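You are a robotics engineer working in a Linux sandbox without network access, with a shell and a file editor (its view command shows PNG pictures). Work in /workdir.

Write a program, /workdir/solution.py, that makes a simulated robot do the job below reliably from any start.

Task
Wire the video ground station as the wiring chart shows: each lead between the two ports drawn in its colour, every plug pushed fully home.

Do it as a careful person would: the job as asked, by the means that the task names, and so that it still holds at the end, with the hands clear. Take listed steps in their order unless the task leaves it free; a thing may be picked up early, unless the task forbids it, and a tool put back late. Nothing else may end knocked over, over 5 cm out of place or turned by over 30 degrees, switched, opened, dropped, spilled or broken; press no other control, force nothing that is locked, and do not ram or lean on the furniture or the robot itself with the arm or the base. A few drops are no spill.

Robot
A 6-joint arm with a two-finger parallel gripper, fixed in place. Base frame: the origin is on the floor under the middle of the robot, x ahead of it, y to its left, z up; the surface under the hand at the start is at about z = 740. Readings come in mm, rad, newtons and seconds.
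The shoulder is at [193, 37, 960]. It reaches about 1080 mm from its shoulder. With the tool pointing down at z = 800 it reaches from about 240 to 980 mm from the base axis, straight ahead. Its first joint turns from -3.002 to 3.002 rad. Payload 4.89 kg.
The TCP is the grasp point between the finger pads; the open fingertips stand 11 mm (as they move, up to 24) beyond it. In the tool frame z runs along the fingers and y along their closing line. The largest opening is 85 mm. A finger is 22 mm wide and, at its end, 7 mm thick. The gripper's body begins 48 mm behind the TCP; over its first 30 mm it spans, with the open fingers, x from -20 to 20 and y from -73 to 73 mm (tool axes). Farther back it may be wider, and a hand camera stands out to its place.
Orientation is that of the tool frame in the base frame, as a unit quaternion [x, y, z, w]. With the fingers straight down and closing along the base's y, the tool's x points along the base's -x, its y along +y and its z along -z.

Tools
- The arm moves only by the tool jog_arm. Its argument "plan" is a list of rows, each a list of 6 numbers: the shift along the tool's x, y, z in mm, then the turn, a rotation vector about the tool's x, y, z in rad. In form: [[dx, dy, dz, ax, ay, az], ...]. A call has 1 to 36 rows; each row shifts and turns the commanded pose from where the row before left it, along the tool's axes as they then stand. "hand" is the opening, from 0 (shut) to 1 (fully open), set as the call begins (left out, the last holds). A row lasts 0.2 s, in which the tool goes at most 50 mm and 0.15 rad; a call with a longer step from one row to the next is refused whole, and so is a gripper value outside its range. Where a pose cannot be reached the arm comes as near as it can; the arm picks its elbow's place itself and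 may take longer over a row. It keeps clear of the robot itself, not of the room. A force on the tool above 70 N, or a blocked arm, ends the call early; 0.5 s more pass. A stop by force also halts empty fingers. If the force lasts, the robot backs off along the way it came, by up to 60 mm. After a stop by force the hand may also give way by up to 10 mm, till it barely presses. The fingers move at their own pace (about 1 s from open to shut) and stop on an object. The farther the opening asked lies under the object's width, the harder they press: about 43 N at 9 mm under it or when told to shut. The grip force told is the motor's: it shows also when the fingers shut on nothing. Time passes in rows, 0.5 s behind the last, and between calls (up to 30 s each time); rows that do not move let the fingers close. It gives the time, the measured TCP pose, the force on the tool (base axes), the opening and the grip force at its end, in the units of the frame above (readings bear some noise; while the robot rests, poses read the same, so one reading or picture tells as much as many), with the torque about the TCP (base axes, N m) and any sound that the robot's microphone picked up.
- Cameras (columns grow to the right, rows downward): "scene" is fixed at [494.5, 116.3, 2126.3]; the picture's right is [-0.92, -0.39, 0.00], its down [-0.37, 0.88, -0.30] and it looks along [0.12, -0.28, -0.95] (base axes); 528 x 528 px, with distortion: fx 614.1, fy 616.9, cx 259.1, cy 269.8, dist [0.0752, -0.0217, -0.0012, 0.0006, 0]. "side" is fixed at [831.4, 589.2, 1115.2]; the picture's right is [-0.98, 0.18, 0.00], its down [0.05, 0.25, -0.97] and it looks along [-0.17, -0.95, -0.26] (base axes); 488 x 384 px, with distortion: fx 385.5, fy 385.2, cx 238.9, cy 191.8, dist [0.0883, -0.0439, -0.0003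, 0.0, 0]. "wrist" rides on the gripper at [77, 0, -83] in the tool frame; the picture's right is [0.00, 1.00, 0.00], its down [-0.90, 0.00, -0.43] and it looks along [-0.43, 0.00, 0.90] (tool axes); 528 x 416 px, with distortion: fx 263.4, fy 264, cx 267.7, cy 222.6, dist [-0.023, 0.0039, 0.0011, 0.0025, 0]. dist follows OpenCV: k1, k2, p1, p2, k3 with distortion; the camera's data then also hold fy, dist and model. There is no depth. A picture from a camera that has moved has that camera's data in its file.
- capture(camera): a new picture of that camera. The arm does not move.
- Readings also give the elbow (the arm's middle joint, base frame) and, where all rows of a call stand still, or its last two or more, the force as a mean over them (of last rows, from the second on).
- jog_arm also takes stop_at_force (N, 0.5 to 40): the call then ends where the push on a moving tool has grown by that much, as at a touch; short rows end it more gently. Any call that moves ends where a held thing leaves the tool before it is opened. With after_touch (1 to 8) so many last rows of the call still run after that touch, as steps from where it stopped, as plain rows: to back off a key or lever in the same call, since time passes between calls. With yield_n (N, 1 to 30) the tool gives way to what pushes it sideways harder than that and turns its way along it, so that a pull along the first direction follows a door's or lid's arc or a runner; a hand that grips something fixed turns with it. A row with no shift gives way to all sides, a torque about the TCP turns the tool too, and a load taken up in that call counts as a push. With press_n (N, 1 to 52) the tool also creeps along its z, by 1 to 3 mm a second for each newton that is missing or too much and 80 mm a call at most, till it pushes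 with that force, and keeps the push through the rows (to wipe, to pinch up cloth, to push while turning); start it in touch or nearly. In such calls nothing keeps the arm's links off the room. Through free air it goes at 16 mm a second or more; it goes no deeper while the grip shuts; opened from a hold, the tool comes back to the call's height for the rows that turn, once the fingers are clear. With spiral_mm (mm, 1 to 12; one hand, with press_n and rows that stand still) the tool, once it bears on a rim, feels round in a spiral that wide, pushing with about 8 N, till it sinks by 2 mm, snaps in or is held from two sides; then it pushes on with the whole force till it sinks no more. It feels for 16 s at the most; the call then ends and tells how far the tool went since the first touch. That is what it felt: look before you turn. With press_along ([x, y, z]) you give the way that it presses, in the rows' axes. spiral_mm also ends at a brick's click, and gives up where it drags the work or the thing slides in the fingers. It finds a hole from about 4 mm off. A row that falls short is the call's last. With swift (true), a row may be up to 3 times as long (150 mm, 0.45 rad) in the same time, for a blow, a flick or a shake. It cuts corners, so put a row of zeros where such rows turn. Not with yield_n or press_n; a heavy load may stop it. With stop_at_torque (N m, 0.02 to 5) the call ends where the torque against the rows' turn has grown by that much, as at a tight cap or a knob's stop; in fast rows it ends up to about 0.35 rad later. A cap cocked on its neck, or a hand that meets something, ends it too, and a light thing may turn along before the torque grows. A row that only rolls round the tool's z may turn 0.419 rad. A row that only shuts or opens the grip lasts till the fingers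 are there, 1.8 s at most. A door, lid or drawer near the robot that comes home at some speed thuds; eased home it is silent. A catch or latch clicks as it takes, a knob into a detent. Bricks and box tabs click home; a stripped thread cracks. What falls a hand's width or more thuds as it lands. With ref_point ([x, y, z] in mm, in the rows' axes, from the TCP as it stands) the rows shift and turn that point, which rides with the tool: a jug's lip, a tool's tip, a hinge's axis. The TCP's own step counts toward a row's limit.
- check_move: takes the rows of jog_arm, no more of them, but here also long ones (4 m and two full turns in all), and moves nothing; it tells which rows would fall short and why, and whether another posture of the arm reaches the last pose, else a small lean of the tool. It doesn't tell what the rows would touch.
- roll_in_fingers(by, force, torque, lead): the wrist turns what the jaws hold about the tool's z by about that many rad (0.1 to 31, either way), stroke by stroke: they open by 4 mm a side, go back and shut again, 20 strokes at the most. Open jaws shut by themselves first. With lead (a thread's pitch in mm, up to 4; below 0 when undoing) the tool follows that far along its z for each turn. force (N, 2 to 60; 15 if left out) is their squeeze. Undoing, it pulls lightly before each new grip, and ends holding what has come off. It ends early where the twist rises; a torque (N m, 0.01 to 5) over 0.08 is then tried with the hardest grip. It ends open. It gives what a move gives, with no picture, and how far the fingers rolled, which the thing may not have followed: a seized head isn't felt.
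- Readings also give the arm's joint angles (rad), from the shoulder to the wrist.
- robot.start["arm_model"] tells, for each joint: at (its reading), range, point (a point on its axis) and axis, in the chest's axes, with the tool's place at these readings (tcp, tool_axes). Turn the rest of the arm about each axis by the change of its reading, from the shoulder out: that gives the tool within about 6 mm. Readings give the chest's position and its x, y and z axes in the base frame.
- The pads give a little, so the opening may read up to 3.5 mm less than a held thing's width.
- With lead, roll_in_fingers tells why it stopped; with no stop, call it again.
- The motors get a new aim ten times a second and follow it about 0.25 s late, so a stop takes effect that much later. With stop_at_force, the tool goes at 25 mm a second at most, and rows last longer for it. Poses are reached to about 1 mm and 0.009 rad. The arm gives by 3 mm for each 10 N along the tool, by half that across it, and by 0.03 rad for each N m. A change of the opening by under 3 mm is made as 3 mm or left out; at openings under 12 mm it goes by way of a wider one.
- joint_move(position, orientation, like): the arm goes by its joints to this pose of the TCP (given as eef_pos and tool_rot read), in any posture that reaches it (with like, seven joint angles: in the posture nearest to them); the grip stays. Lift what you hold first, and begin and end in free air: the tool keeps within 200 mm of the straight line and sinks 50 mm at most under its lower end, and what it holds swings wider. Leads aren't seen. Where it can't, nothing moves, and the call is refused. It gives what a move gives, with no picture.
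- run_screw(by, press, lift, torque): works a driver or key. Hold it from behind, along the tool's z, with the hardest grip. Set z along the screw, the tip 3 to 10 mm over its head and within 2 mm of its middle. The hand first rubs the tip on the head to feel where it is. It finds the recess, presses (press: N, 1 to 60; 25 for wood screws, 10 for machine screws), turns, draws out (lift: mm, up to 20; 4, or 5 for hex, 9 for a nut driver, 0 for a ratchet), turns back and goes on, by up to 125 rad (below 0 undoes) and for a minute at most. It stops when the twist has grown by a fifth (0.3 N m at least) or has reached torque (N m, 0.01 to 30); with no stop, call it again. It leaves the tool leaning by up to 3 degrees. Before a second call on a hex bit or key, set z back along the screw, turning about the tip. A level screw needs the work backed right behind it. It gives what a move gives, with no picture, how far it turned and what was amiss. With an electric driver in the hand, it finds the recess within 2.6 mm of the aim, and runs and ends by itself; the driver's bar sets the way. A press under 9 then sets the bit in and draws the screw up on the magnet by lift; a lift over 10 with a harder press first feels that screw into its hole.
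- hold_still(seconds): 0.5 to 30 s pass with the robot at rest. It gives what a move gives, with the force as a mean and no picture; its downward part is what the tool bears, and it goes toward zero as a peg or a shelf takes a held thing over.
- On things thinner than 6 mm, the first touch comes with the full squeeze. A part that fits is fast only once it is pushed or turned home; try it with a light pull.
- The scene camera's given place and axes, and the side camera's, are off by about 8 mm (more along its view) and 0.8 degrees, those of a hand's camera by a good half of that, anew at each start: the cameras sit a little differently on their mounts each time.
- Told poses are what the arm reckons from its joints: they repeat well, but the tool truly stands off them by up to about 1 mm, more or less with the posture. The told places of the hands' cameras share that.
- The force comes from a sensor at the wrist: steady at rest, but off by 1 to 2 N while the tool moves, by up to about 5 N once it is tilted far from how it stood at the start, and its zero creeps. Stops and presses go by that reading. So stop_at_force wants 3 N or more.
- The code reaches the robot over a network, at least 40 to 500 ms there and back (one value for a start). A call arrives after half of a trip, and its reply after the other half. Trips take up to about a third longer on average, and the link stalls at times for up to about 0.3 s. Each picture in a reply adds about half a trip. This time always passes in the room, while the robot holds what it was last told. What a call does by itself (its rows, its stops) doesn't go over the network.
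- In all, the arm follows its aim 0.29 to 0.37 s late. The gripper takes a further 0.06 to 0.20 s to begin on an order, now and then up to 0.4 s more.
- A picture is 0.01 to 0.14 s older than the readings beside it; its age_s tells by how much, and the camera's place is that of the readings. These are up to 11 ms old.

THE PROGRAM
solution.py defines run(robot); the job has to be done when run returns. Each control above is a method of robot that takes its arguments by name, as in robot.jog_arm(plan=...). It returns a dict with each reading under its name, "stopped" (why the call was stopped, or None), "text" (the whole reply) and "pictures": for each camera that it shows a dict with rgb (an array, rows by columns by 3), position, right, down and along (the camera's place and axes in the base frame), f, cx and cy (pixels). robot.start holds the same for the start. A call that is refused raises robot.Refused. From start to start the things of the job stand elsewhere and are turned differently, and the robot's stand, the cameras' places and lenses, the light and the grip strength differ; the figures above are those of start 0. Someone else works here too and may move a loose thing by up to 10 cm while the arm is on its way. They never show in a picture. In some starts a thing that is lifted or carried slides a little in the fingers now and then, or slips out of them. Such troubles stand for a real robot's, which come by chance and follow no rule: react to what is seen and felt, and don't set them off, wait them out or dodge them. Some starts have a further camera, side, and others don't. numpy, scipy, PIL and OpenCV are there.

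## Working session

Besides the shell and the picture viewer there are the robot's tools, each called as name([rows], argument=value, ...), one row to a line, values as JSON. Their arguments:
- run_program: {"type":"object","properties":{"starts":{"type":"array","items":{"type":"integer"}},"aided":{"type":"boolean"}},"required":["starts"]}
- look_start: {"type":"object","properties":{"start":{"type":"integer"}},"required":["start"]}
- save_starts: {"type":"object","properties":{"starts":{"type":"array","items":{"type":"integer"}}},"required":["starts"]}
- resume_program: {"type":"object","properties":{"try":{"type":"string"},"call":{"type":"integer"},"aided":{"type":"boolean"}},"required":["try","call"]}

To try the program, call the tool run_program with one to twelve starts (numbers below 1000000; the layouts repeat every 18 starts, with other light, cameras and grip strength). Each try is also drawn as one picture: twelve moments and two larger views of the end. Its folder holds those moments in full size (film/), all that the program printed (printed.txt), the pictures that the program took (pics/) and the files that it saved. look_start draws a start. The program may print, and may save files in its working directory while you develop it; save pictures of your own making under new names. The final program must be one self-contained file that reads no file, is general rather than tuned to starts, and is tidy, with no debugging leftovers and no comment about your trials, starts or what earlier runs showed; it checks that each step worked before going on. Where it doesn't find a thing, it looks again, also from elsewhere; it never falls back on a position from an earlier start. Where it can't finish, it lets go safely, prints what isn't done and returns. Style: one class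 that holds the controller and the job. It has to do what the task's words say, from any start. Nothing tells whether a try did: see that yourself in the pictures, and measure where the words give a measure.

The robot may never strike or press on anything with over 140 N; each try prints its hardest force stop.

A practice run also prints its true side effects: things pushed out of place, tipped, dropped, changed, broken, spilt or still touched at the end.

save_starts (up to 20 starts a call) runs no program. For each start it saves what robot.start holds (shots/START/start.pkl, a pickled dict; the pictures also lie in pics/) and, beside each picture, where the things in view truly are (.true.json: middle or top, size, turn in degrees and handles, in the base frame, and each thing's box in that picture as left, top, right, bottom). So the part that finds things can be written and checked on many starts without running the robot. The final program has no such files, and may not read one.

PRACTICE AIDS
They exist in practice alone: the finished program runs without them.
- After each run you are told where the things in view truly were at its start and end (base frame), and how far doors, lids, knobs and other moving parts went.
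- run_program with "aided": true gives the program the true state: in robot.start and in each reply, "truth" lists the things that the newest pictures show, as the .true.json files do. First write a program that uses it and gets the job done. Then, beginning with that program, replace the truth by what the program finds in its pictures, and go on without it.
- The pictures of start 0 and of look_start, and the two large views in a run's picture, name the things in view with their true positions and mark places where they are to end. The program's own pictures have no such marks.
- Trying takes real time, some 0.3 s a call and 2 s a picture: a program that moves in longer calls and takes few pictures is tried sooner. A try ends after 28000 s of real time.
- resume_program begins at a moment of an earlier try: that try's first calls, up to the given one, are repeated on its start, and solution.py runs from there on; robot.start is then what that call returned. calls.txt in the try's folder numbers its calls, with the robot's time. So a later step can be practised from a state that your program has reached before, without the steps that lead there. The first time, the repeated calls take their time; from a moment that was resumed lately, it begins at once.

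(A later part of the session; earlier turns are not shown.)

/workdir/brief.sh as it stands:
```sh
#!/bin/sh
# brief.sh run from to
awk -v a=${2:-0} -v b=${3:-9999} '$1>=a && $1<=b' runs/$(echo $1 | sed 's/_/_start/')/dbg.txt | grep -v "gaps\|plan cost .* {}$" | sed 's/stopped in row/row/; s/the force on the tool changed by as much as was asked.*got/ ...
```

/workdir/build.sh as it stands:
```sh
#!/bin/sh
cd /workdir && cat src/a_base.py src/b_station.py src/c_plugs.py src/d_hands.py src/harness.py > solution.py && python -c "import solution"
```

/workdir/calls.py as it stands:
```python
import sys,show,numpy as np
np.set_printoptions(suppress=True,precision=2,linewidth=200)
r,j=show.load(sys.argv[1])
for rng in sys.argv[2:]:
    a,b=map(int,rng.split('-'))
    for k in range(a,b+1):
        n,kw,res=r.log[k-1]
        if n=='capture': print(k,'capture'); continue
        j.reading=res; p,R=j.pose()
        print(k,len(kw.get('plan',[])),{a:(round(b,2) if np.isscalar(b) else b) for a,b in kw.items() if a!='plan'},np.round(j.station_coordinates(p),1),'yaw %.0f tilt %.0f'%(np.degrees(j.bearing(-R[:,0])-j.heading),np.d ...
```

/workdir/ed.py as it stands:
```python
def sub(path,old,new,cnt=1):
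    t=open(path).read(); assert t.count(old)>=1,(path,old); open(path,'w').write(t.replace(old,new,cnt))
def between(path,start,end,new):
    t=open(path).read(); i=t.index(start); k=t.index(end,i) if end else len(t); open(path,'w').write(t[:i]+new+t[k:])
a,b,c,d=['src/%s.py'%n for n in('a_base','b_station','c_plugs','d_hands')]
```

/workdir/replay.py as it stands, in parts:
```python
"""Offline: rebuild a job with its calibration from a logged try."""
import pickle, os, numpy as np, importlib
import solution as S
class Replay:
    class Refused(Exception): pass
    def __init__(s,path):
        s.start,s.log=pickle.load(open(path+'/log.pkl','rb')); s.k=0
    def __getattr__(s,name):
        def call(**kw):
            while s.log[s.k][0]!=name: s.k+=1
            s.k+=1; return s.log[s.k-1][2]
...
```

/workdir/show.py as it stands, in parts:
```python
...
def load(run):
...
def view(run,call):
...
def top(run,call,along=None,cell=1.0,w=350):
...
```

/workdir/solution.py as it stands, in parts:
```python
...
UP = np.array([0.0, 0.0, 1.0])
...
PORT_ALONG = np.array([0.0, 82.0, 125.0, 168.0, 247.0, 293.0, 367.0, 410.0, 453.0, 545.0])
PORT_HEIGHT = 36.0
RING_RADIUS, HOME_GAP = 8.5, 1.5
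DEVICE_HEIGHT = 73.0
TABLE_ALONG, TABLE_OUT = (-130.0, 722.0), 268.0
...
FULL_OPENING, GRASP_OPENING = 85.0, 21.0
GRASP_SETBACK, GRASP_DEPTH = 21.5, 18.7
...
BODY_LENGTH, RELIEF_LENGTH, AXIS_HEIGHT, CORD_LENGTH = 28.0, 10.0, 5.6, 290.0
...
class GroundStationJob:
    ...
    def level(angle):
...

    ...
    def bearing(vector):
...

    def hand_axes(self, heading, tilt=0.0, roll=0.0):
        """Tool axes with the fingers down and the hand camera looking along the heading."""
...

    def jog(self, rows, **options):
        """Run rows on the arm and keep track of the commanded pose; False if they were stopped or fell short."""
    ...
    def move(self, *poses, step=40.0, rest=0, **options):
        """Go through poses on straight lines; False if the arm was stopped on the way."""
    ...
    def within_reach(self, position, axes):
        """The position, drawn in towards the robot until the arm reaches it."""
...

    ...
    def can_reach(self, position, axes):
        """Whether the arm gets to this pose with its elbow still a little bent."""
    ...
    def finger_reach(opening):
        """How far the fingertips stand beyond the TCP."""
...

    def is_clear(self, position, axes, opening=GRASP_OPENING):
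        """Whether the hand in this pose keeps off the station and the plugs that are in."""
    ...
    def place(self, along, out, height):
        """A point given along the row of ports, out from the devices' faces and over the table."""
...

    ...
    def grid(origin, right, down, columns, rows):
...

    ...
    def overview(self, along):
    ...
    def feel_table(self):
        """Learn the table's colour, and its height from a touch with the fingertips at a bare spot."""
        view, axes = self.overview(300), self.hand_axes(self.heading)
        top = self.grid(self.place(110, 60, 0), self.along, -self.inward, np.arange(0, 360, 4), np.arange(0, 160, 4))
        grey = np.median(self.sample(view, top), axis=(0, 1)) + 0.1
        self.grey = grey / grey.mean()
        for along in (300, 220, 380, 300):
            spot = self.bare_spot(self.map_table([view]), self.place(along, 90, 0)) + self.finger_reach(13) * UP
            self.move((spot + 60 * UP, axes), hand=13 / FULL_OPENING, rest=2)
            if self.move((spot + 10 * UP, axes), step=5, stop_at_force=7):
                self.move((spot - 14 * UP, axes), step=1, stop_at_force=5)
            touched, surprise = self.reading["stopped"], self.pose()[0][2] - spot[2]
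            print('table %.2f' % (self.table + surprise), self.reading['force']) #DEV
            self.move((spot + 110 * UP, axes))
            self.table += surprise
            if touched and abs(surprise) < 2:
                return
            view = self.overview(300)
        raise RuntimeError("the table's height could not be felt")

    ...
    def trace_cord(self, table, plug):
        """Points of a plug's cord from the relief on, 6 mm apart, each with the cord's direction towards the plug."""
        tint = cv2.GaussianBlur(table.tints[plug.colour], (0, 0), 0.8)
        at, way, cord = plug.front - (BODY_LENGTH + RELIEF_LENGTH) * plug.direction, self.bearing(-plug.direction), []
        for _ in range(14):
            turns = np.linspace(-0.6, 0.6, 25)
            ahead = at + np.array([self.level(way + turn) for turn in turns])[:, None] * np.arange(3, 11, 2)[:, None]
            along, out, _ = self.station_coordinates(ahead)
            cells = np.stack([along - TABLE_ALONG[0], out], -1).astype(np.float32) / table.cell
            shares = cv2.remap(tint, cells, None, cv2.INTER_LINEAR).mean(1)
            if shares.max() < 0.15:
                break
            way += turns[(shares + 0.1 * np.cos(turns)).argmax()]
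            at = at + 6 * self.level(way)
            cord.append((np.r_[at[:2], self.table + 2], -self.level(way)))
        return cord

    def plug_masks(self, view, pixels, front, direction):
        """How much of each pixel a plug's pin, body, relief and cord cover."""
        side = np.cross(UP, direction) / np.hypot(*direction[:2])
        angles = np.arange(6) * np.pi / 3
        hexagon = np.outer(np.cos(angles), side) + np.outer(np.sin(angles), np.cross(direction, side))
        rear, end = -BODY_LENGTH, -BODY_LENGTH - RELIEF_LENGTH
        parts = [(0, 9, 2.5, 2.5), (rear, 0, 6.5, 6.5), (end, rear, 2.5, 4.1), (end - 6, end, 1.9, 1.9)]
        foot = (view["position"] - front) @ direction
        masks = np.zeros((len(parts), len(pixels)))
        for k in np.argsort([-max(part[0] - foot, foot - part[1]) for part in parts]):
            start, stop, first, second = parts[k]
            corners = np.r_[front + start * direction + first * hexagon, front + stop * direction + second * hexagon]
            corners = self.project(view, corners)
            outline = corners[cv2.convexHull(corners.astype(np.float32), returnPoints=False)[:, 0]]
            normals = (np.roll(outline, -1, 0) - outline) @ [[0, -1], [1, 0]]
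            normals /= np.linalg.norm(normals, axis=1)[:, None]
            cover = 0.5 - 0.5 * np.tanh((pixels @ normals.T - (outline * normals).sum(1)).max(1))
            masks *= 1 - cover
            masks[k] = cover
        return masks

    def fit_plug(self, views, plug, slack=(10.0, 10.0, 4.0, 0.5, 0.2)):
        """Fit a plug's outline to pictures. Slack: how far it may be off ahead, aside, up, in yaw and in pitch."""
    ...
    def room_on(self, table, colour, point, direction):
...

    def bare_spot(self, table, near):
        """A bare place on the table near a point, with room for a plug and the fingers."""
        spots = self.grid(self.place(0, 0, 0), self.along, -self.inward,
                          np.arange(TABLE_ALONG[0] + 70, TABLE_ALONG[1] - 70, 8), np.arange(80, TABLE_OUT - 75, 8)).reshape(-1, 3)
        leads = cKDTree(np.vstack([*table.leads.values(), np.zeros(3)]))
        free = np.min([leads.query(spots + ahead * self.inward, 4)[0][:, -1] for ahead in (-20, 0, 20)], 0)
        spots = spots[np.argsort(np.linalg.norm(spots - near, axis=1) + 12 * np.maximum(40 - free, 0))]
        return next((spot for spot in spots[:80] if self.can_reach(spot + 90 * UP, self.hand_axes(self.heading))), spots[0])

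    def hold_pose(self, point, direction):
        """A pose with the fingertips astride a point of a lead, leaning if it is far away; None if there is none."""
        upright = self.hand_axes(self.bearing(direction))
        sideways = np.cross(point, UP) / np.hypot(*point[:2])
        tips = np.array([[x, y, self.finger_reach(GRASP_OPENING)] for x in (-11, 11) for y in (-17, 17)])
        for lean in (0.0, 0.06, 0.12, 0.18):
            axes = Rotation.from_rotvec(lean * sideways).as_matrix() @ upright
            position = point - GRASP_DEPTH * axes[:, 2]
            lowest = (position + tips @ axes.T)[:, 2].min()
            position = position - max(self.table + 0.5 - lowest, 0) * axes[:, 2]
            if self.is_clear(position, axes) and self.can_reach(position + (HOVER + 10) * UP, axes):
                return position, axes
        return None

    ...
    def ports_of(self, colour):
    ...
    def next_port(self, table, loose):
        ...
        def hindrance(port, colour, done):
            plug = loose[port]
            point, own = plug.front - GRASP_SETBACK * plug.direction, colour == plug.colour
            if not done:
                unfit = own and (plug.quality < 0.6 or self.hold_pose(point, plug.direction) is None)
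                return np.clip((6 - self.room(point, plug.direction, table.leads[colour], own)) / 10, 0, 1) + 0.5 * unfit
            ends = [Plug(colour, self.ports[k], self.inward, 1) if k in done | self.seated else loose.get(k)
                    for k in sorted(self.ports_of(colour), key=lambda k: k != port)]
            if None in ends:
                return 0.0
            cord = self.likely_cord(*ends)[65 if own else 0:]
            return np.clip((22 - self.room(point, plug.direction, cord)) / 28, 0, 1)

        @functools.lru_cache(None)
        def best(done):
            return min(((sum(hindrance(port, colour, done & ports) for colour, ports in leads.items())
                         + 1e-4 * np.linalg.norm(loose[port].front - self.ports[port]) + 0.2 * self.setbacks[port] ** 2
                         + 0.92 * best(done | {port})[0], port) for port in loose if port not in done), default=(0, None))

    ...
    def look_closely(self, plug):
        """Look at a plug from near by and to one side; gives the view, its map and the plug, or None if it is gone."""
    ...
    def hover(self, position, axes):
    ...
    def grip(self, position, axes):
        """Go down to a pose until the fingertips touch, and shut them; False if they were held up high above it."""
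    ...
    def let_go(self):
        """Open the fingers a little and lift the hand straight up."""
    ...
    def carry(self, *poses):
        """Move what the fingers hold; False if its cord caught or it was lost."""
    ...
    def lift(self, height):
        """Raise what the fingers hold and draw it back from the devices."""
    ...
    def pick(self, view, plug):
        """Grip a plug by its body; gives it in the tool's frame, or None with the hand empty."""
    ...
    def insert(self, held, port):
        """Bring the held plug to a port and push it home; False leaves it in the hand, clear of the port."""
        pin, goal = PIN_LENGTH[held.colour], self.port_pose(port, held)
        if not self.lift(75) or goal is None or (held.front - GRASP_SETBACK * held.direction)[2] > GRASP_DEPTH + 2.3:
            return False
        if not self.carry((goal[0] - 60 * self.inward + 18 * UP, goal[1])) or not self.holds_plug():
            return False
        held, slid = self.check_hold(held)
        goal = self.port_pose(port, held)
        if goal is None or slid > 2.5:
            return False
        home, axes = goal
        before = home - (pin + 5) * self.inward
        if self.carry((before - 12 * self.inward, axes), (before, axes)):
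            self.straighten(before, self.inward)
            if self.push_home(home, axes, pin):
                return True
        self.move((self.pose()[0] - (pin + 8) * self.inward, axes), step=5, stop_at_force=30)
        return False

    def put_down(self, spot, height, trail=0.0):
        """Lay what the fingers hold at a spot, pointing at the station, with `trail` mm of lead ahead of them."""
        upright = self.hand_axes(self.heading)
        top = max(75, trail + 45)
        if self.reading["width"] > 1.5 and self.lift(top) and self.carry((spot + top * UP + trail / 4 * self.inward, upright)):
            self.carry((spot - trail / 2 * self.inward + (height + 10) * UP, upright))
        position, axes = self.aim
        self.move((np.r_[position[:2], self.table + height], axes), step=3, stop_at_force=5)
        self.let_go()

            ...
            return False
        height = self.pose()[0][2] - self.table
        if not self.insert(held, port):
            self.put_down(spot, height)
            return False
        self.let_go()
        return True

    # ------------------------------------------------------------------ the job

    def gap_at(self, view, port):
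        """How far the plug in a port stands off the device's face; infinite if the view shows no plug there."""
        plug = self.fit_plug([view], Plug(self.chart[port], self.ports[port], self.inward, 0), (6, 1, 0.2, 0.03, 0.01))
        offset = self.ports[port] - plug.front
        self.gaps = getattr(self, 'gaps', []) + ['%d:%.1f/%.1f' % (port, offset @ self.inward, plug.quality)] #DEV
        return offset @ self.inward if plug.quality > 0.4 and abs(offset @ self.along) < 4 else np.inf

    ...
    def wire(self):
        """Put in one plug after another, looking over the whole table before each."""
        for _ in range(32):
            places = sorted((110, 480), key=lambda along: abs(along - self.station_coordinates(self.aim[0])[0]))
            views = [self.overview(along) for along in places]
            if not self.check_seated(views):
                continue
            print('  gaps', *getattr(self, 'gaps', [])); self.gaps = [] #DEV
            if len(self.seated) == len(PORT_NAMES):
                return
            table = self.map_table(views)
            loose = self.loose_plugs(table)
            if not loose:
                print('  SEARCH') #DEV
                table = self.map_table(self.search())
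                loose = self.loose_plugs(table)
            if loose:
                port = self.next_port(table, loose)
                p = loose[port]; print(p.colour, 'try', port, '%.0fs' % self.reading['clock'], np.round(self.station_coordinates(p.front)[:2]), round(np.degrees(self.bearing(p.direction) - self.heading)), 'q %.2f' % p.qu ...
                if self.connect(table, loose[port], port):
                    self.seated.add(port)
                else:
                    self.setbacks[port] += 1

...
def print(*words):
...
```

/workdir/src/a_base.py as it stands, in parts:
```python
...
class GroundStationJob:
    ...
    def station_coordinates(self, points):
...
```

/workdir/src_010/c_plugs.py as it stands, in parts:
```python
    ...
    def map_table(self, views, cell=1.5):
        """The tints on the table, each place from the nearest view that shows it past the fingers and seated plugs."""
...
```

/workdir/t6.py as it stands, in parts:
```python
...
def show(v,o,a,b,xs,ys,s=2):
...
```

View /workdir/v/a.png

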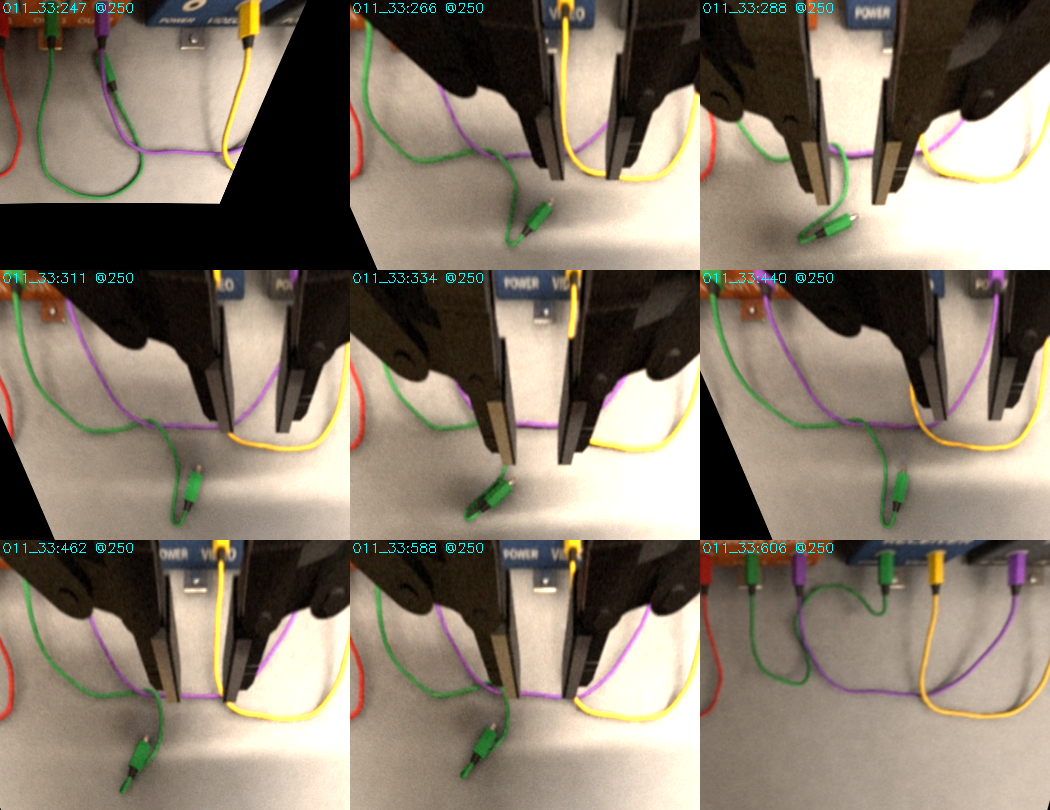

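```bash
cd /workdir && ./brief.sh 011_33 0 110 | grep "try\|plan\|close\|shift"; grep "plan cost" runs/011_start33/dbg.txt | head -10; python show.py 3 011_33:24,45,67,91,109,131:200 2>/dev/null; for s in 24 28; do echo; ./brief.sh 011_$s | grep -v "  *width 12.9\|push 24: .*snap" | grep -B5 -A6 "STOP\|UNSEATED\|spiral\|shift" | cut -c1-120; done
```

```text
 24 green try 2 42s [99. 57.] 20 q 0.89
 26 close: q 1.00 room 31.5
 45 red try 1 83s [34. 75.] -30 q 0.83
 47 close: q 1.00 room 13.3
 69 red try 0 131s [-33. 30.] 10 q 0.80
 71 close: q 1.00 room 2.0
 91 purple try 6 172s [331. 102.] -30 q 0.98
 93 close: q 1.00 room -6.7
 94 shift by hold at 15 room 47.9 to [372. 80. 0.]
 109 purple try 3 205s [266. 55.] 0 q 0.98
  24   plan cost 0.54 {}
  45   plan cost 0.55 {}
  69   plan cost 0.59 {}
  91   plan cost 0.63 {}
 109   plan cost 0.81 {}
 131   plan cost 1.12 {}
 154   plan cost 1.23 {}
 176   plan cost 1.28 {}
 198   plan cost 1.38 {}
 220   plan cost 1.52 {}

 205 down: short -0.8 [-0.4, 0.4, 0.8] [ 0.9 0.2 -0.8]
 209 held: edges [(0.25), (0.5), (0.0)] w 12.9
 212 push 9: gap 5.6 None [-0.1 0.1] [0.7, 0.1, -0.4]
 220 purple try 3 523s [166. 105.] -10 q 0.98
 222 close: q 1.00 room -7.9
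 223 shift by hold at 56 room 3.1 to [36. 88. 0.]
 226 down: short 0.2 [-0.4, 0.4, 0.6] [-0.1 -0.2 0.2]
 227 width 2.3
 229 STOP row 7: force None
 236 ASTRAY [-4.3 3.9 0.8]
 243 UNSEATED 6 1.6209235526579404
 247 down: short -1.6 [-0.2, 0.6, 0.3] [-0.3 -0.6 -1.6]
 249 push 9: gap -0.6 None [0.1 0.3] [0.2, 1.2, 0.0]
 250 push 24: gap -0.7 None [-0.1 0.2] [-1.1, 2.3, 0.3]
 257 purple try 3 609s [ 88. 117.] 30 q 0.98
 259 close: q 1.00 room -9.2
 260 shift by hold at 68 room 1.6 to [252. 192. 0.]
 263 down: short -0.1 [-0.3, 0.5, 0.6] [ 0.2 -0.7 -0.1]
 264 width 2.3
 275 purple try 3 659s [251. 163.] 0 q 0.98
 277 close: q 1.00 room 20.5
 279 seen [252.8 161.9 4.8] yaw -4 heights [-0.8 0.2] q 1.00
 282 down: short -1.1 [-0.2, 0.5, 0.6] [ 0. 0.2 -1.1]

 157 close: q 1.00 room 55.6
 159 seen [558.2 86.8 5.5] yaw -19 heights [-0.1 0. ] q 0.95
 162 down: short -0.5 [-0.5, -0.2, 0.9] [ 0.4 -0.2 -0.5]
 166 held: edges [(0.0), (0.25), (0.25)] w 12.9
 168 push 9: gap 12.8 None [-0. -0.2] [-0.5, 0.2, 0.5]
 169 STOP row 10: it sank and bears again, or is held from two sides; the commanded pose is now the measured one None
 169 spiral: gap 4.1 row 10: it sank and bears again, or is held from two sides; the commanded pose is now the measured 
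 176 ASTRAY [-3.4 3. 0.3]
 177 white try 9 381s [640. 113.] -50 q 0.80
 179 close: q 0.98 room 99.0
 181 seen [636.6 112.9 5.1] yaw -51 heights [-0.5 -0.2] q 0.95
 184 down: short -0.5 [-0.6, 0.2, 0.6] [ 0.5 -0.1 -0.5]
 185 width 13.1 [-21.5 -0.2 18.3] [-1. 0. 0.]
 188 held: edges [(0.0), (0.25), (1.5)] w 12.9
 191 push 9: gap 13.0 None [0. 0.8] [-0.1, 0.4, 0.6]
 192 STOP row 10: it sank and bears again, or is held from two sides; the commanded pose is now the measured one None
 192 spiral: gap 5.3 row 10: it sank and bears again, or is held from two sides; the commanded pose is now the measured 
 200 yellow try 7 431s [468. 159.] -70 q 0.91
 202 close: q 1.00 room 9.3
 204 seen [467.6 156.4 4.9] yaw -67 heights [-0.7 -0.9] q 1.00
 206 down: short -0.7 [-0.1, 0.2, 3.2] [ 0.5 -1.3 -0.7]
 210 held: edges [(0.25), (0.5), (0.5)] w 12.9
 213 push 9: gap 5.5 None [0.2 0.6] [0.2, 0.0, 0.4]
--
 234 down: short -0.7 [-0.4, 0.8, 3.5] [-0.5 -0.1 -0.7]
 238 held: edges [(0.5), (0.5), (0.75)] w 12.9
 241 push 9: gap 5.7 None [0.4 0.5] [-1.3, 0.9, 1.9]
 249 red try 1 539s [138. 135.] 30 q 0.72
 251 close: q 0.95 room -3.4
 252 shift by hold at 33 room 2.0 to [ 76. 112. 0.]
 255 down: short -0.5 [0.1, 0.3, 1.4] [ 0.3 -0.4 -0.5]
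 267 red try 1 576s [77. 81.] 0 q 0.91
 269 close: q 1.00 room -8.7
 270 shift by hold at 50 room 1.8 to [ 28. 112. 0.]
 272 down: short -0.1 [-0.9, 0.8, 4.4] [-0.1 0. -0.1]
 273 width 2.3
 284 red try 1 616s [30. 92.] 0 q 0.96
 286 close: q 1.00 room 15.1
 288 seen [29.1 92.3 4.3] yaw 2 heights [-1.3 -1.1] q 1.00
 291 down: short -1.0 [-0.2, 0.1, 2.7] [ 0.1 0.4 -1. ]
```

View /workdir/v/a.png

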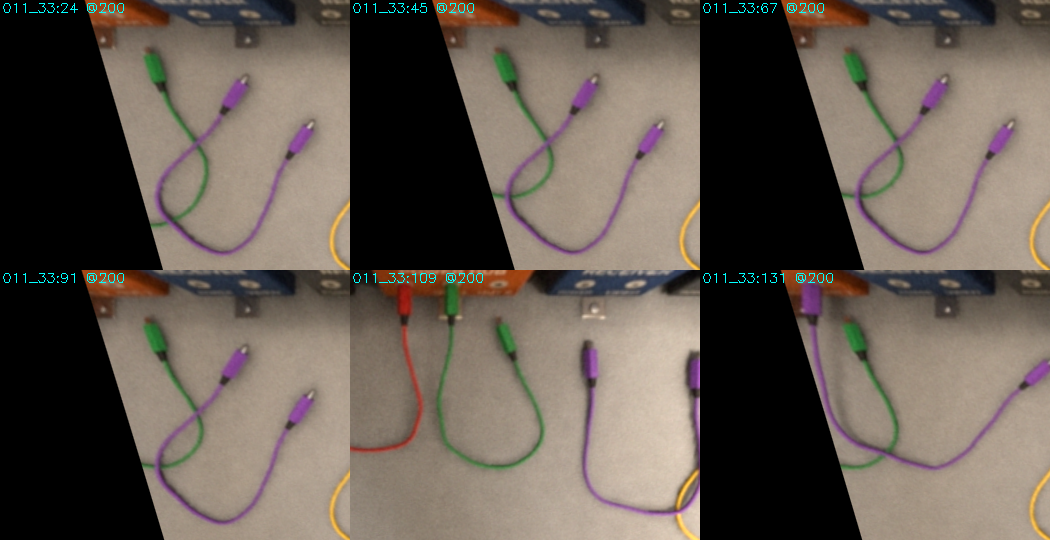

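```bash
cd /workdir && cat > t23.py <<'E'
import show,numpy as np,solution as S,cv2,sys
ims=[]
for a in sys.argv[1:]:
    run,c,al=a.split(':'); r,j=show.load(run); v=show.view(run,int(c)); t=j.map_table([v])
    im=show.top(run,int(c),float(al),0.6,300); im2=im.copy()
    for col,bgr in zip(S.COLOURS,((0,0,255),(0,255,255),(0,255,0),(255,0,255),(255,255,0))):
        x,y,_=j.station_coordinates(t.leads[col])
        for u,w in zip(x,y): cv2.circle(im2,(int((u-float(al)+150)/0.6),int((w+25)/0.6)),1,bgr,-1)
    ims.append(im2)
cv2.imwrite('v/a.png',np.hstack(ims))
E
python t23.py 011_33:93:330 011_24:259:90 011_28:269:80 2>/dev/null
```

```text
(no output)
```

View /workdir/v/a.png

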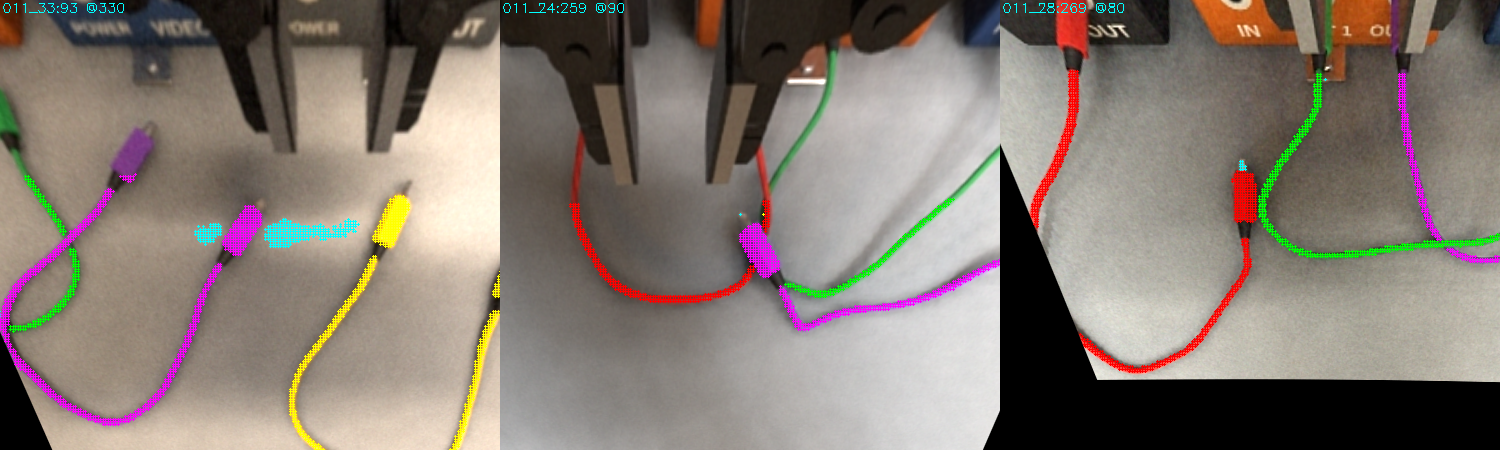

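```bash
cd /workdir && cp solution.py sol_011.py && python - <<'E'
from ed import *
sub(a,'RING_RADIUS, HOME_GAP = 8.5, 1.5','RING_RADIUS, HOME_GAP = 8.5, 2.8')
between(b,'''            spot = self.bare_spot(self.map_table([view])''','''            view = self.overview(300)
        raise''','''            spot = self.bare_spots(self.map_table([view]), self.place(along, 100, 0))[0] + self.finger_reach(13) * UP
            self.move((spot + 60 * UP, axes), hand=13 / FULL_OPENING, rest=2)
            if self.move((spot + 10 * UP, axes), step=5, stop_at_force=7):
                self.move((spot - 14 * UP, axes), step=1, stop_at_force=5)
            for _ in range(5):
                if self.reading["force"][2] < 3.5:
                    self.move((self.aim[0] - UP, axes), rest=2)
            touched, surprise = self.reading["force"][2] >= 3.5, self.pose()[0][2] - spot[2]
            print('table %.2f' % (self.table + surprise), self.reading['force']) #DEV
            self.move((spot + 110 * UP, axes))
            self.table += surprise
            if touched and abs(surprise) < 2:
                return
''')
between(c,'''        at, way, cord = plug.front''','''    def plug_masks''','''        at, way, cord = plug.front - (BODY_LENGTH + RELIEF_LENGTH) * plug.direction, self.bearing(-plug.direction), []
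        turns, hidden = np.linspace(-0.6, 0.6, 25), 0
        while len(cord) < 20 and hidden < 6:
            ahead = at + np.array([self.level(way + turn) for turn in turns])[:, None] * np.arange(3, 11, 2)[:, None]
            along, out, _ = self.station_coordinates(ahead)
            cells = np.stack([along - TABLE_ALONG[0], out], -1).astype(np.float32) / table.cell
            shares = cv2.remap(tint, cells, None, cv2.INTER_LINEAR).mean(1)
            hidden = hidden + 1 if shares.max() < 0.15 else 0
            way += turns[(shares + 0.1 * np.cos(turns)).argmax()]
            at = at + 6 * self.level(way)
            cord.append(None if hidden else (np.r_[at[:2], self.table + 2], -self.level(way)))
        return [(*place, BODY_LENGTH + RELIEF_LENGTH + 6 * (k + 1)) for k, place in enumerate(cord) if place and k]

''')
sub(c,'''"""Points of a plug's cord from the relief on, 6 mm apart, each with the cord's direction towards the plug."""''','''"""Points of a plug's cord, each with the cord's direction there and its length up to the plug's front."""''')
between(d,'''    def bare_spot(''','''    def hold_pose''','''    def bare_spots(self, table, near, colour=None):
        """Places on the table near a point, first those with the most room beside leads of other colours."""
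        spots = self.grid(self.place(0, 0, 0), self.along, -self.inward,
                          np.arange(TABLE_ALONG[0] + 70, TABLE_ALONG[1] - 70, 8), np.arange(80, TABLE_OUT - 65, 8))
        spots = spots.reshape(-1, 3)
        taken = [points for other, points in table.leads.items() if other != colour]
        taken += [self.place(PORT_ALONG[port], out, 0) for port in self.seated for out in range(0, 110, 2)]
        free = cKDTree(np.vstack([*taken, np.zeros((4, 3))])).query(spots, 4)[0][:, -1]
        distance = np.linalg.norm(spots - near, axis=1)
        return spots[np.argsort(distance + 10 * np.maximum(distance - 130, 0) + 12 * np.maximum(45 - free, 0))]

    def resting_place(self, table, plug):
        """Where to lay a plug so that it is easily taken again, and a direction that leaves its cord behind it."""
        middle = np.vstack([table.leads[plug.colour], plug.front]).mean(0)
        near = self.place(PORT_ALONG[self.ports_of(plug.colour)].mean() + self.dice.uniform(-40, 40), 110, 0)
        for spot in self.bare_spots(table, near, plug.colour)[:300:3]:
            turn = np.clip(np.arctan2((middle - spot) @ self.along, (spot - middle) @ self.inward), -1.3, 1.3)
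            axes = self.hand_axes(self.heading + turn)
            if self.is_clear(spot + 20 * UP, axes) and self.can_reach(spot + 110 * UP, axes):
                return spot, self.level(self.heading + turn)
        return self.within_reach(near, self.hand_axes(self.heading)), self.inward

''')
sub(d,'''            return np.clip((22 - self.room(point, plug.direction, cord)) / 28, 0, 1)
''','''            along, out, _ = self.station_coordinates(point)
            roofed = any(abs(along - PORT_ALONG[k]) < 42 and out < 62 for k in done)
            return np.clip((22 - self.room(point, plug.direction, cord)) / 28, 0, 1) + roofed
''')
sub(d,'0.2 * self.setbacks[port] ** 2','self.setbacks[port] ** 1.5')
between(d,'''    def put_down(''','''    # ------------------------------------------------------------------ the job''','''    def put_down(self, spot, way, height, trail=0.0):
        """Lay what the fingers hold at a spot, pointing a given way, with `trail` mm of lead ahead of them."""
        upright = self.hand_axes(self.bearing(way))
        top = max(75, trail + 45)
        if self.reading["width"] > 1.5 and self.lift(top) and self.carry((spot + top * UP + trail / 4 * way, upright)):
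            self.carry((spot - trail * 0.65 * way + (height + 10) * UP, upright))
        position, axes = self.aim
        self.move((np.r_[position[:2], self.table + height], axes), step=3, stop_at_force=5)
        self.let_go()

    def shift(self, table, plug, setbacks):
        """Move a plug that can't be taken well to a bare spot, by whatever part of its lead is free."""
        holds = [(plug.front - back * plug.direction, plug.direction, back) for back in (21, 15, 27, 33)]
        holds += self.trace_cord(table, plug)
        costs = [1.5 * max(3 - self.room_on(table, plug.colour, point, direction), 0) + 0.07 * back
                 + self.dice.uniform(0, 1 + 2 * setbacks) for point, direction, back in holds]
        for point, direction, back in (holds[k] for k in np.argsort(costs)):
            pose = self.hold_pose(point, direction)
            if pose and self.hover(*pose):
                print('  shift by hold at', back, 'room %.1f' % self.room_on(table, plug.colour, point, direction)) #DEV
                if self.grip(*pose) and 1.5 < self.reading["width"] < 13.9:
                    spot, way = self.resting_place(table, plug)
                    print('  width', self.reading["width"], 'to', np.round(self.station_coordinates(spot)), round(np.degrees(self.bearing(way) - self.heading))) #DEV
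                    self.put_down(spot, way, self.pose()[0][2] - self.table, min(back + 10, 95) if back > 35 else 0)
                else:
                    print('  bad width', self.reading["width"]) #DEV
                    self.let_go()
                return

    def connect(self, table, plug, port):
        """Have one go at a loose plug; True if it is now in its port."""
        view, close, plug = self.look_closely(plug)
        if plug is None:
            return False
        fitted = self.fit_plug([view], plug, (10, 10, 0.5, 0.5, 0.02))
        clear = fitted.quality > 0.5 and fitted.direction @ plug.direction > 0.95
        plug = fitted if clear else plug
        point = plug.front - GRASP_SETBACK * plug.direction
        room = max(self.room_on(seen, plug.colour, point, plug.direction) for seen in (table, close))
        least_room = -9 if self.setbacks[port] > 1 and self.dice.uniform() < 0.6 else -3
        print('  close: q %.2f room %.1f' % (fitted.quality, room), least_room) #DEV
        if not clear or room < least_room or not self.hold_pose(point, plug.direction):
            self.shift(table, plug, self.setbacks[port])
            return False
        held = self.pick(view, plug)
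        if held is None:
            return False
        height = self.pose()[0][2] - self.table
        if not self.insert(held, port):
            self.put_down(*self.resting_place(table, plug), height)
            return False
        self.let_go()
        return True

''')
sub(d,'before = home - (pin + 5) * self.inward','before = home - (pin + 6) * self.inward')
sub(d,'for _ in range(32):','for _ in range(45):')
sub(d,'> GRASP_DEPTH + 2.3:','> GRASP_DEPTH + 3.3:')
E
./build.sh; grep -n "setbacks" solution.py
```

```text
65:        self.chart, self.seated, self.setbacks = None, set(), np.zeros(len(PORT_NAMES))
715:                         + 1e-4 * np.linalg.norm(loose[port].front - self.ports[port]) + self.setbacks[port] ** 1.5
881:    def shift(self, table, plug, setbacks):
886:                 + self.dice.uniform(0, 1 + 2 * setbacks) for point, direction, back in holds]
910:        least_room = -9 if self.setbacks[port] > 1 and self.dice.uniform() < 0.6 else -3
913:            self.shift(table, plug, self.setbacks[port])
1001:                    self.setbacks[port] += 1
```

```bash
cd /workdir && for s in 19 31 34; do echo "== $s"; ./brief.sh 011_$s | grep -v "  *width 1[23]\|push 24: .*snap\|push 9\|down:\|ASTRAY" | cut -c1-100 | awk '/ try /{if(n&&!ok)print buf; buf=$0; n=1; ok=0; next} /held/{ok=1} {buf=buf"\n"$0} /shift|STOP|relaxed/{ok=0} END{if(!ok)print buf}'; done; grep -h "held: e" runs/011_start*/dbg.txt | sed 's/.*edges //; s/[][(),]//g' | awk '{if($1>1.2||$1<-1.2||$2>1.2||$2<-1.2||$3>1.6||$3<-1.6)print}'
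```

```text
== 19
 46 purple try 3 84s [177. 22.] -30 q 0.98
 48 close: q 0.98 room 16.7
 50 seen [177. 22.8 4.9] yaw -31 heights [-0.7 -0.3] q 0.97
 218 yellow try 7 436s [469. 116.] -20 q 0.89
 220 close: q 1.00 room -2.2
 222 seen [467.5 114. 4.1] yaw -16 heights [-1.5 -1.4] q 1.00
== 31
 153 white try 8 344s [574. 58.] 0 q 0.95
 155 close: q 1.00 room 52.7
 157 seen [570.5 59.2 5.1] yaw 4 heights [-0.5 -0.6] q 1.00
 164 held: edges [(0.0), (-0.25), (0.25)] w 12.8
 169 relaxed: gap -5.2 [5.1, -3.7, -3.8]
== 34
 218 white try 8 436s [598. 68.] -20 q 0.75
 220 close: q 0.97 room -5.6
 221 shift by hold at 50 room 4.8 to [452. 112. 0.]
 225 width 1.6
 226 STOP row 5: force None
1.25 1.0 1.0 w 12.7
1.25 0.75 0.75 w 12.7
-0.25 -0.5 2.75 w 12.8
0.75 1.0 2.5 w 12.3
1.0 1.0 2.0 w 11.2
```

```bash
cd /workdir && ./brief.sh 011_19 46 70; ./brief.sh 011_19 218 240; ./brief.sh 011_31 160 172; python calls.py 011_31 165-171 2>/dev/null; ./brief.sh 011_34 218 250
```

```text
 46 purple try 3 84s [177. 22.] -30 q 0.98
 48 close: q 0.98 room 16.7
 50 seen [177. 22.8 4.9] yaw -31 heights [-0.7 -0.3] q 0.97
 53 down: short -0.4 [0.3, 0.1, 1.4] [ 0.8 -0.9 -0.4]
 54 width 12.6 [-20.1 -0.8 23.9] [-0.994 -0. 0.113]
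 66 green try 2 125s [122. 101.] -20 q 0.98
 68 close: q 1.00 room 15.0
 70 seen [123. 100.8 4.6] yaw -22 heights [-1. -0.4] q 1.00
 218 yellow try 7 436s [469. 116.] -20 q 0.89
 220 close: q 1.00 room -2.2
 222 seen [467.5 114. 4.1] yaw -16 heights [-1.5 -1.4] q 1.00
 225 down: short 2.2 [0.4, 0.9, 1.9] [ 0.5 -0.4 2.2]
 227 width 12.6 [-20.8 -0.2 21.6] [-1. -0. -0.001]
 239 white try 8 472s [456. 27.] 10 q 0.90
 160 down: short -0.9 [-0.2, 0.7, 3.4] [ 0.6 0.2 -0.9]
 161 width 12.8 [-20.8 -0.1 18.3] [-1. 0. 0.016]
 164 held: edges [(0.0), (-0.25), (0.25)] w 12.8
 167 push 9: gap 5.2 None [-0.6 -0.1] [-1.7, 1.6, -0.9]
 168 push 24: gap -5.7 snap [-0.4 -0.8] [-17.5, 17.4, 2.9]
 169 relaxed: gap -5.2 [5.1, -3.7, -3.8]
165 3 {'stop_at_force': 6.5} [453.7  39.7  54.6] yaw 0 tilt 1 F [-0.7, 0.6, 0.4] w 12.8 q   
166 1 {} [452.6  39.4  53.5] yaw 0 tilt 1 F [-0.7, 0.1, -0.1] w 12.8 q   
167 27 {'stop_at_force': 9} [452.4  26.1  53.7] yaw 0 tilt 1 F [-1.7, 1.6, -0.9] w 12.8 q  stopped in row 18: the force on the tool 
168 19 {'stop_at_force': 24} [452.6  15.2  53. ] yaw 0 tilt 1 F [-17.5, 17.4, 2.9] w 12.8 q   snap
169 4 {} [452.8  15.7  52.4] yaw 0 tilt 1 F [5.1, -3.7, -3.8] w 12.8 q   
170 3 {'hand': 0.25} [452.7  15.7  52.4] yaw -0 tilt 1 F [-0.7, 0.2, 0.3] w 21.6 q   
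171 3 {'stop_at_force': 10} [453.3  18.5  78.1] yaw -0 tilt 1 F [-0.1, 0.0, -0.3] w 21.6 q   
 218 white try 8 436s [598. 68.] -20 q 0.75
 220 close: q 0.97 room -5.6
 221 shift by hold at 50 room 4.8 to [452. 112. 0.]
 224 down: short -0.3 [1.1, -0.6, 0.4] [ 0.3 0.1 -0.3]
 225 width 1.6
 226 STOP row 5: force None
 234 white try 8 470s [602. 57.] -70 q 0.98
 236 close: q 0.74 room 11.5
 238 seen [599.9 55.6 5.3] yaw -68 heights [-0.3 1.3] q 0.75
 240 down: short -1.0 [0.9, 0.6, 4.0] [-0.7 0.7 -1. ]
 241 width 12.8 [-21.9 0.9 20.2] [-0.999 -0. 0.043]
 244 held: edges [(-0.25), (-0.25), (-0.25)] w 12.8
 247 push 9: gap 4.8 None [-0.1 0.4] [0.8, -0.6, -0.3]
 248 push 24: gap -0.2 snap [-0.1 0.2] [-0.7, 0.8, -0.8]
```

```bash
cd /workdir && ./build.sh && cat >> solution.py <<'E'


_J = GroundStationJob
_n = {'push': 0, 'hold': 0}
_push_home, _check_hold = _J.push_home, _J.check_hold


def push_home(self, home, axes, pin):
    _n['push'] += 1
    gap = lambda: (home - self.pose()[0]) @ self.inward
    if _n['push'] in (1, 6):
        self.move((self.aim[0] + (gap() + 5) * self.inward, axes), step=1, stop_at_force=5)
        print('  HOOK half in: gap %.1f' % gap(), self.reading.get('heard'))
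        return True
    for f in (6, 9, 12, 15, 18, 21):
        self.move((self.aim[0] + (gap() + 0.4 * f + 4) * self.inward, axes), step=0.6, stop_at_force=f)
        if 'snap' in str(self.reading.get('heard')):
            print('  HOOK snap at', f, 'gap %.1f' % gap(), 'grip', self.reading['grip_force'], 'pin', pin)
            return True
    print('  HOOK no snap to 21')
    return _push_home(self, home, axes, pin)


def check_hold(self, held):
    _n['hold'] += 1
    if _n['hold'] in (3, 8, 11):
        print('  HOOK drop')
        self.jog(np.zeros((3, 6)), hand=0.4)
        self.jog(np.zeros((3, 6)), hand=0.0)
    return _check_hold(self, held)


_J.push_home, _J.check_hold = push_home, check_hold
E
python -c "import solution"
```

```text
(no output)
```

run_program(starts=[48,51,43,56])

```text
start 48: the program ran to its end; ended at 1601 s after 854 calls; force stops 0; side effects: none; picture: runs/012_start48/film.png
truly, at the start (base frame, mm): red lead middle [851.0, -51.0, 742.0]; red plug middle [945.0, -93.0, 746.0], turned -137.0 degrees; red plug middle [887.0, -148.0, 746.0], turned -137.0 degrees; green lead middle [749.0, -110.0, 742.0]; green plug middle [844.0, -151.0, 746.0], turned -136.0 degrees; green plug middle [786.0, -206.0, 746.0], turned -136.0 degrees; purple lead middle [572.0, -311.0, 742.0]; purple plug middle [674.0, -324.0, 746.0], turned -120.0 degrees; purple plug middle [634.0, -394.0, 746.0], turned -120.0 degrees; yellow lead middle [408.0, -335.0, 744.0]; yellow plug middle [520.0, -350.0, 746.0], turned -117.0 degrees; yellow plug middle [468.0, -412.0, 746.0], turned -116.0 degrees; white lead middle [366.0, -431.0, 743.0]; white plug middle [458.0, -468.0, 746.0], turned -137.0 degrees; white plug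 middle [411.0, -532.0, 746.0], turned -136.0 degrees
truly, at the end (base frame, mm): red lead middle [851.0, -51.0, 742.0]; red plug middle [945.0, -93.0, 746.0], turned -137.0 degrees; red plug middle [887.0, -148.0, 746.0], turned -137.0 degrees; green lead middle [700.0, -239.0, 751.0]; green plug middle [812.0, -249.0, 750.0], turned -121.0 degrees; green plug middle [732.0, -346.0, 776.0], turned -135.0 degrees; purple lead middle [658.0, -303.0, 758.0]; purple plug middle [788.0, -290.0, 776.0], turned -135.0 degrees; purple plug middle [647.0, -431.0, 775.0], turned -136.0 degrees; yellow lead middle [560.0, -332.0, 755.0]; yellow plug middle [700.0, -380.0, 776.0], turned -135.0 degrees; yellow plug middle [485.0, -442.0, 746.0], turned -180.0 degrees; white lead middle [432.0, -403.0, 744.0]; white plug middle [471.0, -467.0, 747.0], turned 174.0 degrees; white plug middle [412.0, -528.0, 746.0], turned -171.0 degrees; orange filament spool middle [933.0, -304.0, 453.0], turned 45.0 degrees
Not plugged in: battery OUT, hub IN, recorder IN, recorder OUT, screen VIDEO
!1601s
cpu 116 try 7 UNSEATED 38 ASTRAY 5

start 51: the program ran to its end; ended at 1415 s after 854 calls; force stops 0; side effects: none; picture: runs/012_start51/film.png
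truly, at the start (base frame, mm): red lead middle [821.0, -75.0, 742.0]; red plug middle [879.0, -161.0, 746.0], turned -169.0 degrees; red plug middle [800.0, -176.0, 746.0], turned -169.0 degrees; green lead middle [655.0, -236.0, 742.0]; green plug middle [758.0, -242.0, 746.0], turned -116.0 degrees; green plug middle [723.0, -314.0, 746.0], turned -116.0 degrees; purple lead middle [591.0, -266.0, 744.0]; purple plug middle [649.0, -353.0, 746.0], turned -168.0 degrees; purple plug middle [571.0, -367.0, 746.0], turned -169.0 degrees; yellow lead middle [440.0, -358.0, 742.0]; yellow plug middle [512.0, -436.0, 746.0], turned -159.0 degrees; yellow plug middle [437.0, -464.0, 746.0], turned -159.0 degrees; white lead middle [342.0, -465.0, 742.0]; white plug middle [402.0, -552.0, 746.0], turned -168.0 degrees; white plug middle [323.0, -569.0, 746.0], turned -168.0 degrees
truly, at the end (base frame, mm): red lead middle [750.0, -163.0, 751.0]; red plug middle [838.0, -171.0, 746.0], turned -131.0 degrees; red plug middle [814.0, -265.0, 776.0], turned -135.0 degrees; green lead middle [666.0, -274.0, 751.0]; green plug middle [776.0, -290.0, 751.0], turned -126.0 degrees; green plug middle [697.0, -382.0, 776.0], turned -135.0 degrees; purple lead middle [540.0, -361.0, 752.0]; purple plug middle [632.0, -341.0, 746.0], turned -117.0 degrees; purple plug middle [612.0, -466.0, 776.0], turned -135.0 degrees; yellow lead middle [440.0, -358.0, 742.0]; yellow plug middle [512.0, -436.0, 746.0], turned -159.0 degrees; yellow plug middle [437.0, -464.0, 746.0], turned -159.0 degrees; white lead middle [398.0, -511.0, 754.0]; white plug middle [417.0, -561.0, 746.0], turned -176.0 degrees; white plug middle [488.0, -594.0, 776.0], turned -135.0 degrees
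Not plugged in: battery OUT, hub OUT 2, receiver VIDEO, recorder IN, recorder OUT
!1415s
cpu 110 try 8 shift by 1 STOP 1 UNSEATED 37 ASTRAY 3

start 43: the program ran to its end; ended at 766 s after 390 calls; force stops 0; side effects: none; picture: runs/012_start43/film.png
truly, at the start (base frame, mm): red lead middle [837.0, -34.0, 742.0]; red plug middle [923.0, -93.0, 746.0], turned -148.0 degrees; red plug middle [855.0, -136.0, 746.0], turned -148.0 degrees; green lead middle [679.0, -194.0, 742.0]; green plug middle [774.0, -235.0, 746.0], turned -136.0 degrees; green plug middle [717.0, -291.0, 746.0], turned -136.0 degrees; purple lead middle [590.0, -267.0, 742.0]; purple plug middle [665.0, -338.0, 746.0], turned -156.0 degrees; purple plug middle [592.0, -370.0, 746.0], turned -156.0 degrees; yellow lead middle [404.0, -286.0, 738.0]; yellow plug middle [508.0, -305.0, 746.0], turned -123.0 degrees; yellow plug middle [464.0, -372.0, 746.0], turned -123.0 degrees; white lead middle [368.0, -443.0, 742.0]; white plug middle [431.0, -527.0, 746.0], turned -166.0 degrees; white plug middle [353.0, -547.0, 746.0], turned -166.0 degrees
truly, at the end (base frame, mm): red lead middle [812.0, -135.0, 758.0]; red plug middle [907.0, -172.0, 776.0], turned -135.0 degrees; red plug middle [848.0, -229.0, 776.0], turned -135.0 degrees; green lead middle [711.0, -239.0, 758.0]; green plug middle [819.0, -260.0, 776.0], turned -135.0 degrees; green plug middle [732.0, -346.0, 776.0], turned -135.0 degrees; purple lead middle [657.0, -302.0, 761.0]; purple plug middle [787.0, -290.0, 776.0], turned -135.0 degrees; purple plug middle [647.0, -431.0, 776.0], turned -135.0 degrees; yellow lead middle [593.0, -355.0, 758.0]; yellow plug middle [701.0, -381.0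, 776.0], turned -135.0 degrees; yellow plug middle [619.0, -463.0, 776.0], turned -135.0 degrees; white lead middle [488.0, -459.0, 758.0]; white plug middle [587.0, -493.0, 776.0], turned -135.0 degrees; white plug middle [523.0, -559.0, 776.0], turned -135.0 degrees
All leads are plugged in as the chart shows.
!766s
cpu 64 try 15 UNSEATED 2 ASTRAY 1

start 56: the program ran to its end; ended at 1226 s after 529 calls; force stops 0; side effects: none; picture: runs/012_start56/film.png
truly, at the start (base frame, mm): red lead middle [954.0, -32.0, 742.0]; red plug middle [1019.0, -113.0, 746.0], turned -164.0 degrees; red plug middle [942.0, -135.0, 746.0], turned -164.0 degrees; green lead middle [735.0, -202.0, 742.0]; green plug middle [836.0, -222.0, 746.0], turned -124.0 degrees; green plug middle [792.0, -288.0, 746.0], turned -124.0 degrees; purple lead middle [640.0, -304.0, 742.0]; purple plug middle [738.0, -332.0, 746.0], turned -126.0 degrees; purple plug middle [691.0, -396.0, 746.0], turned -126.0 degrees; yellow lead middle [520.0, -338.0, 742.0]; yellow plug middle [623.0, -360.0, 746.0], turned -124.0 degrees; yellow plug middle [578.0, -426.0, 746.0], turned -124.0 degrees; white lead middle [466.0, -447.0, 742.0]; white plug middle [520.0, -538.0, 746.0], turned -172.0 degrees; white plug middle [440.0, -550.0, 746.0], turned -172.0 degrees
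truly, at the end (base frame, mm): red lead middle [892.0, -117.0, 752.0]; red plug middle [1012.0, -117.0, 746.0], turned -118.0 degrees; red plug middle [920.0, -230.0, 776.0], turned -135.0 degrees; green lead middle [784.0, -236.0, 757.0]; green plug middle [889.0, -260.0, 776.0], turned -135.0 degrees; green plug middle [803.0, -346.0, 776.0], turned -135.0 degrees; purple lead middle [729.0, -300.0, 759.0]; purple plug middle [859.0, -290.0, 776.0], turned -135.0 degrees; purple plug middle [717.0, -430.0, 776.0], turned -136.0 degrees; yellow lead middle [659.0, -353.0, 756.0]; yellow plug middle [766.0, -374.0, 775.0], turned -135.0 degrees; yellow plug middle [689.0, -463.0, 776.0], turned -135.0 degrees; white lead middle [561.0, -457.0, 758.0]; white plug middle [659.0, -494.0, 776.0], turned -135.0 degrees; white plug middle [594.0, -559.0, 776.0], turned -135.0 degrees
Not plugged in: battery OUT
!1225s
cpu 122 try 44 shift by 1 UNSEATED 1 ASTRAY 1
```

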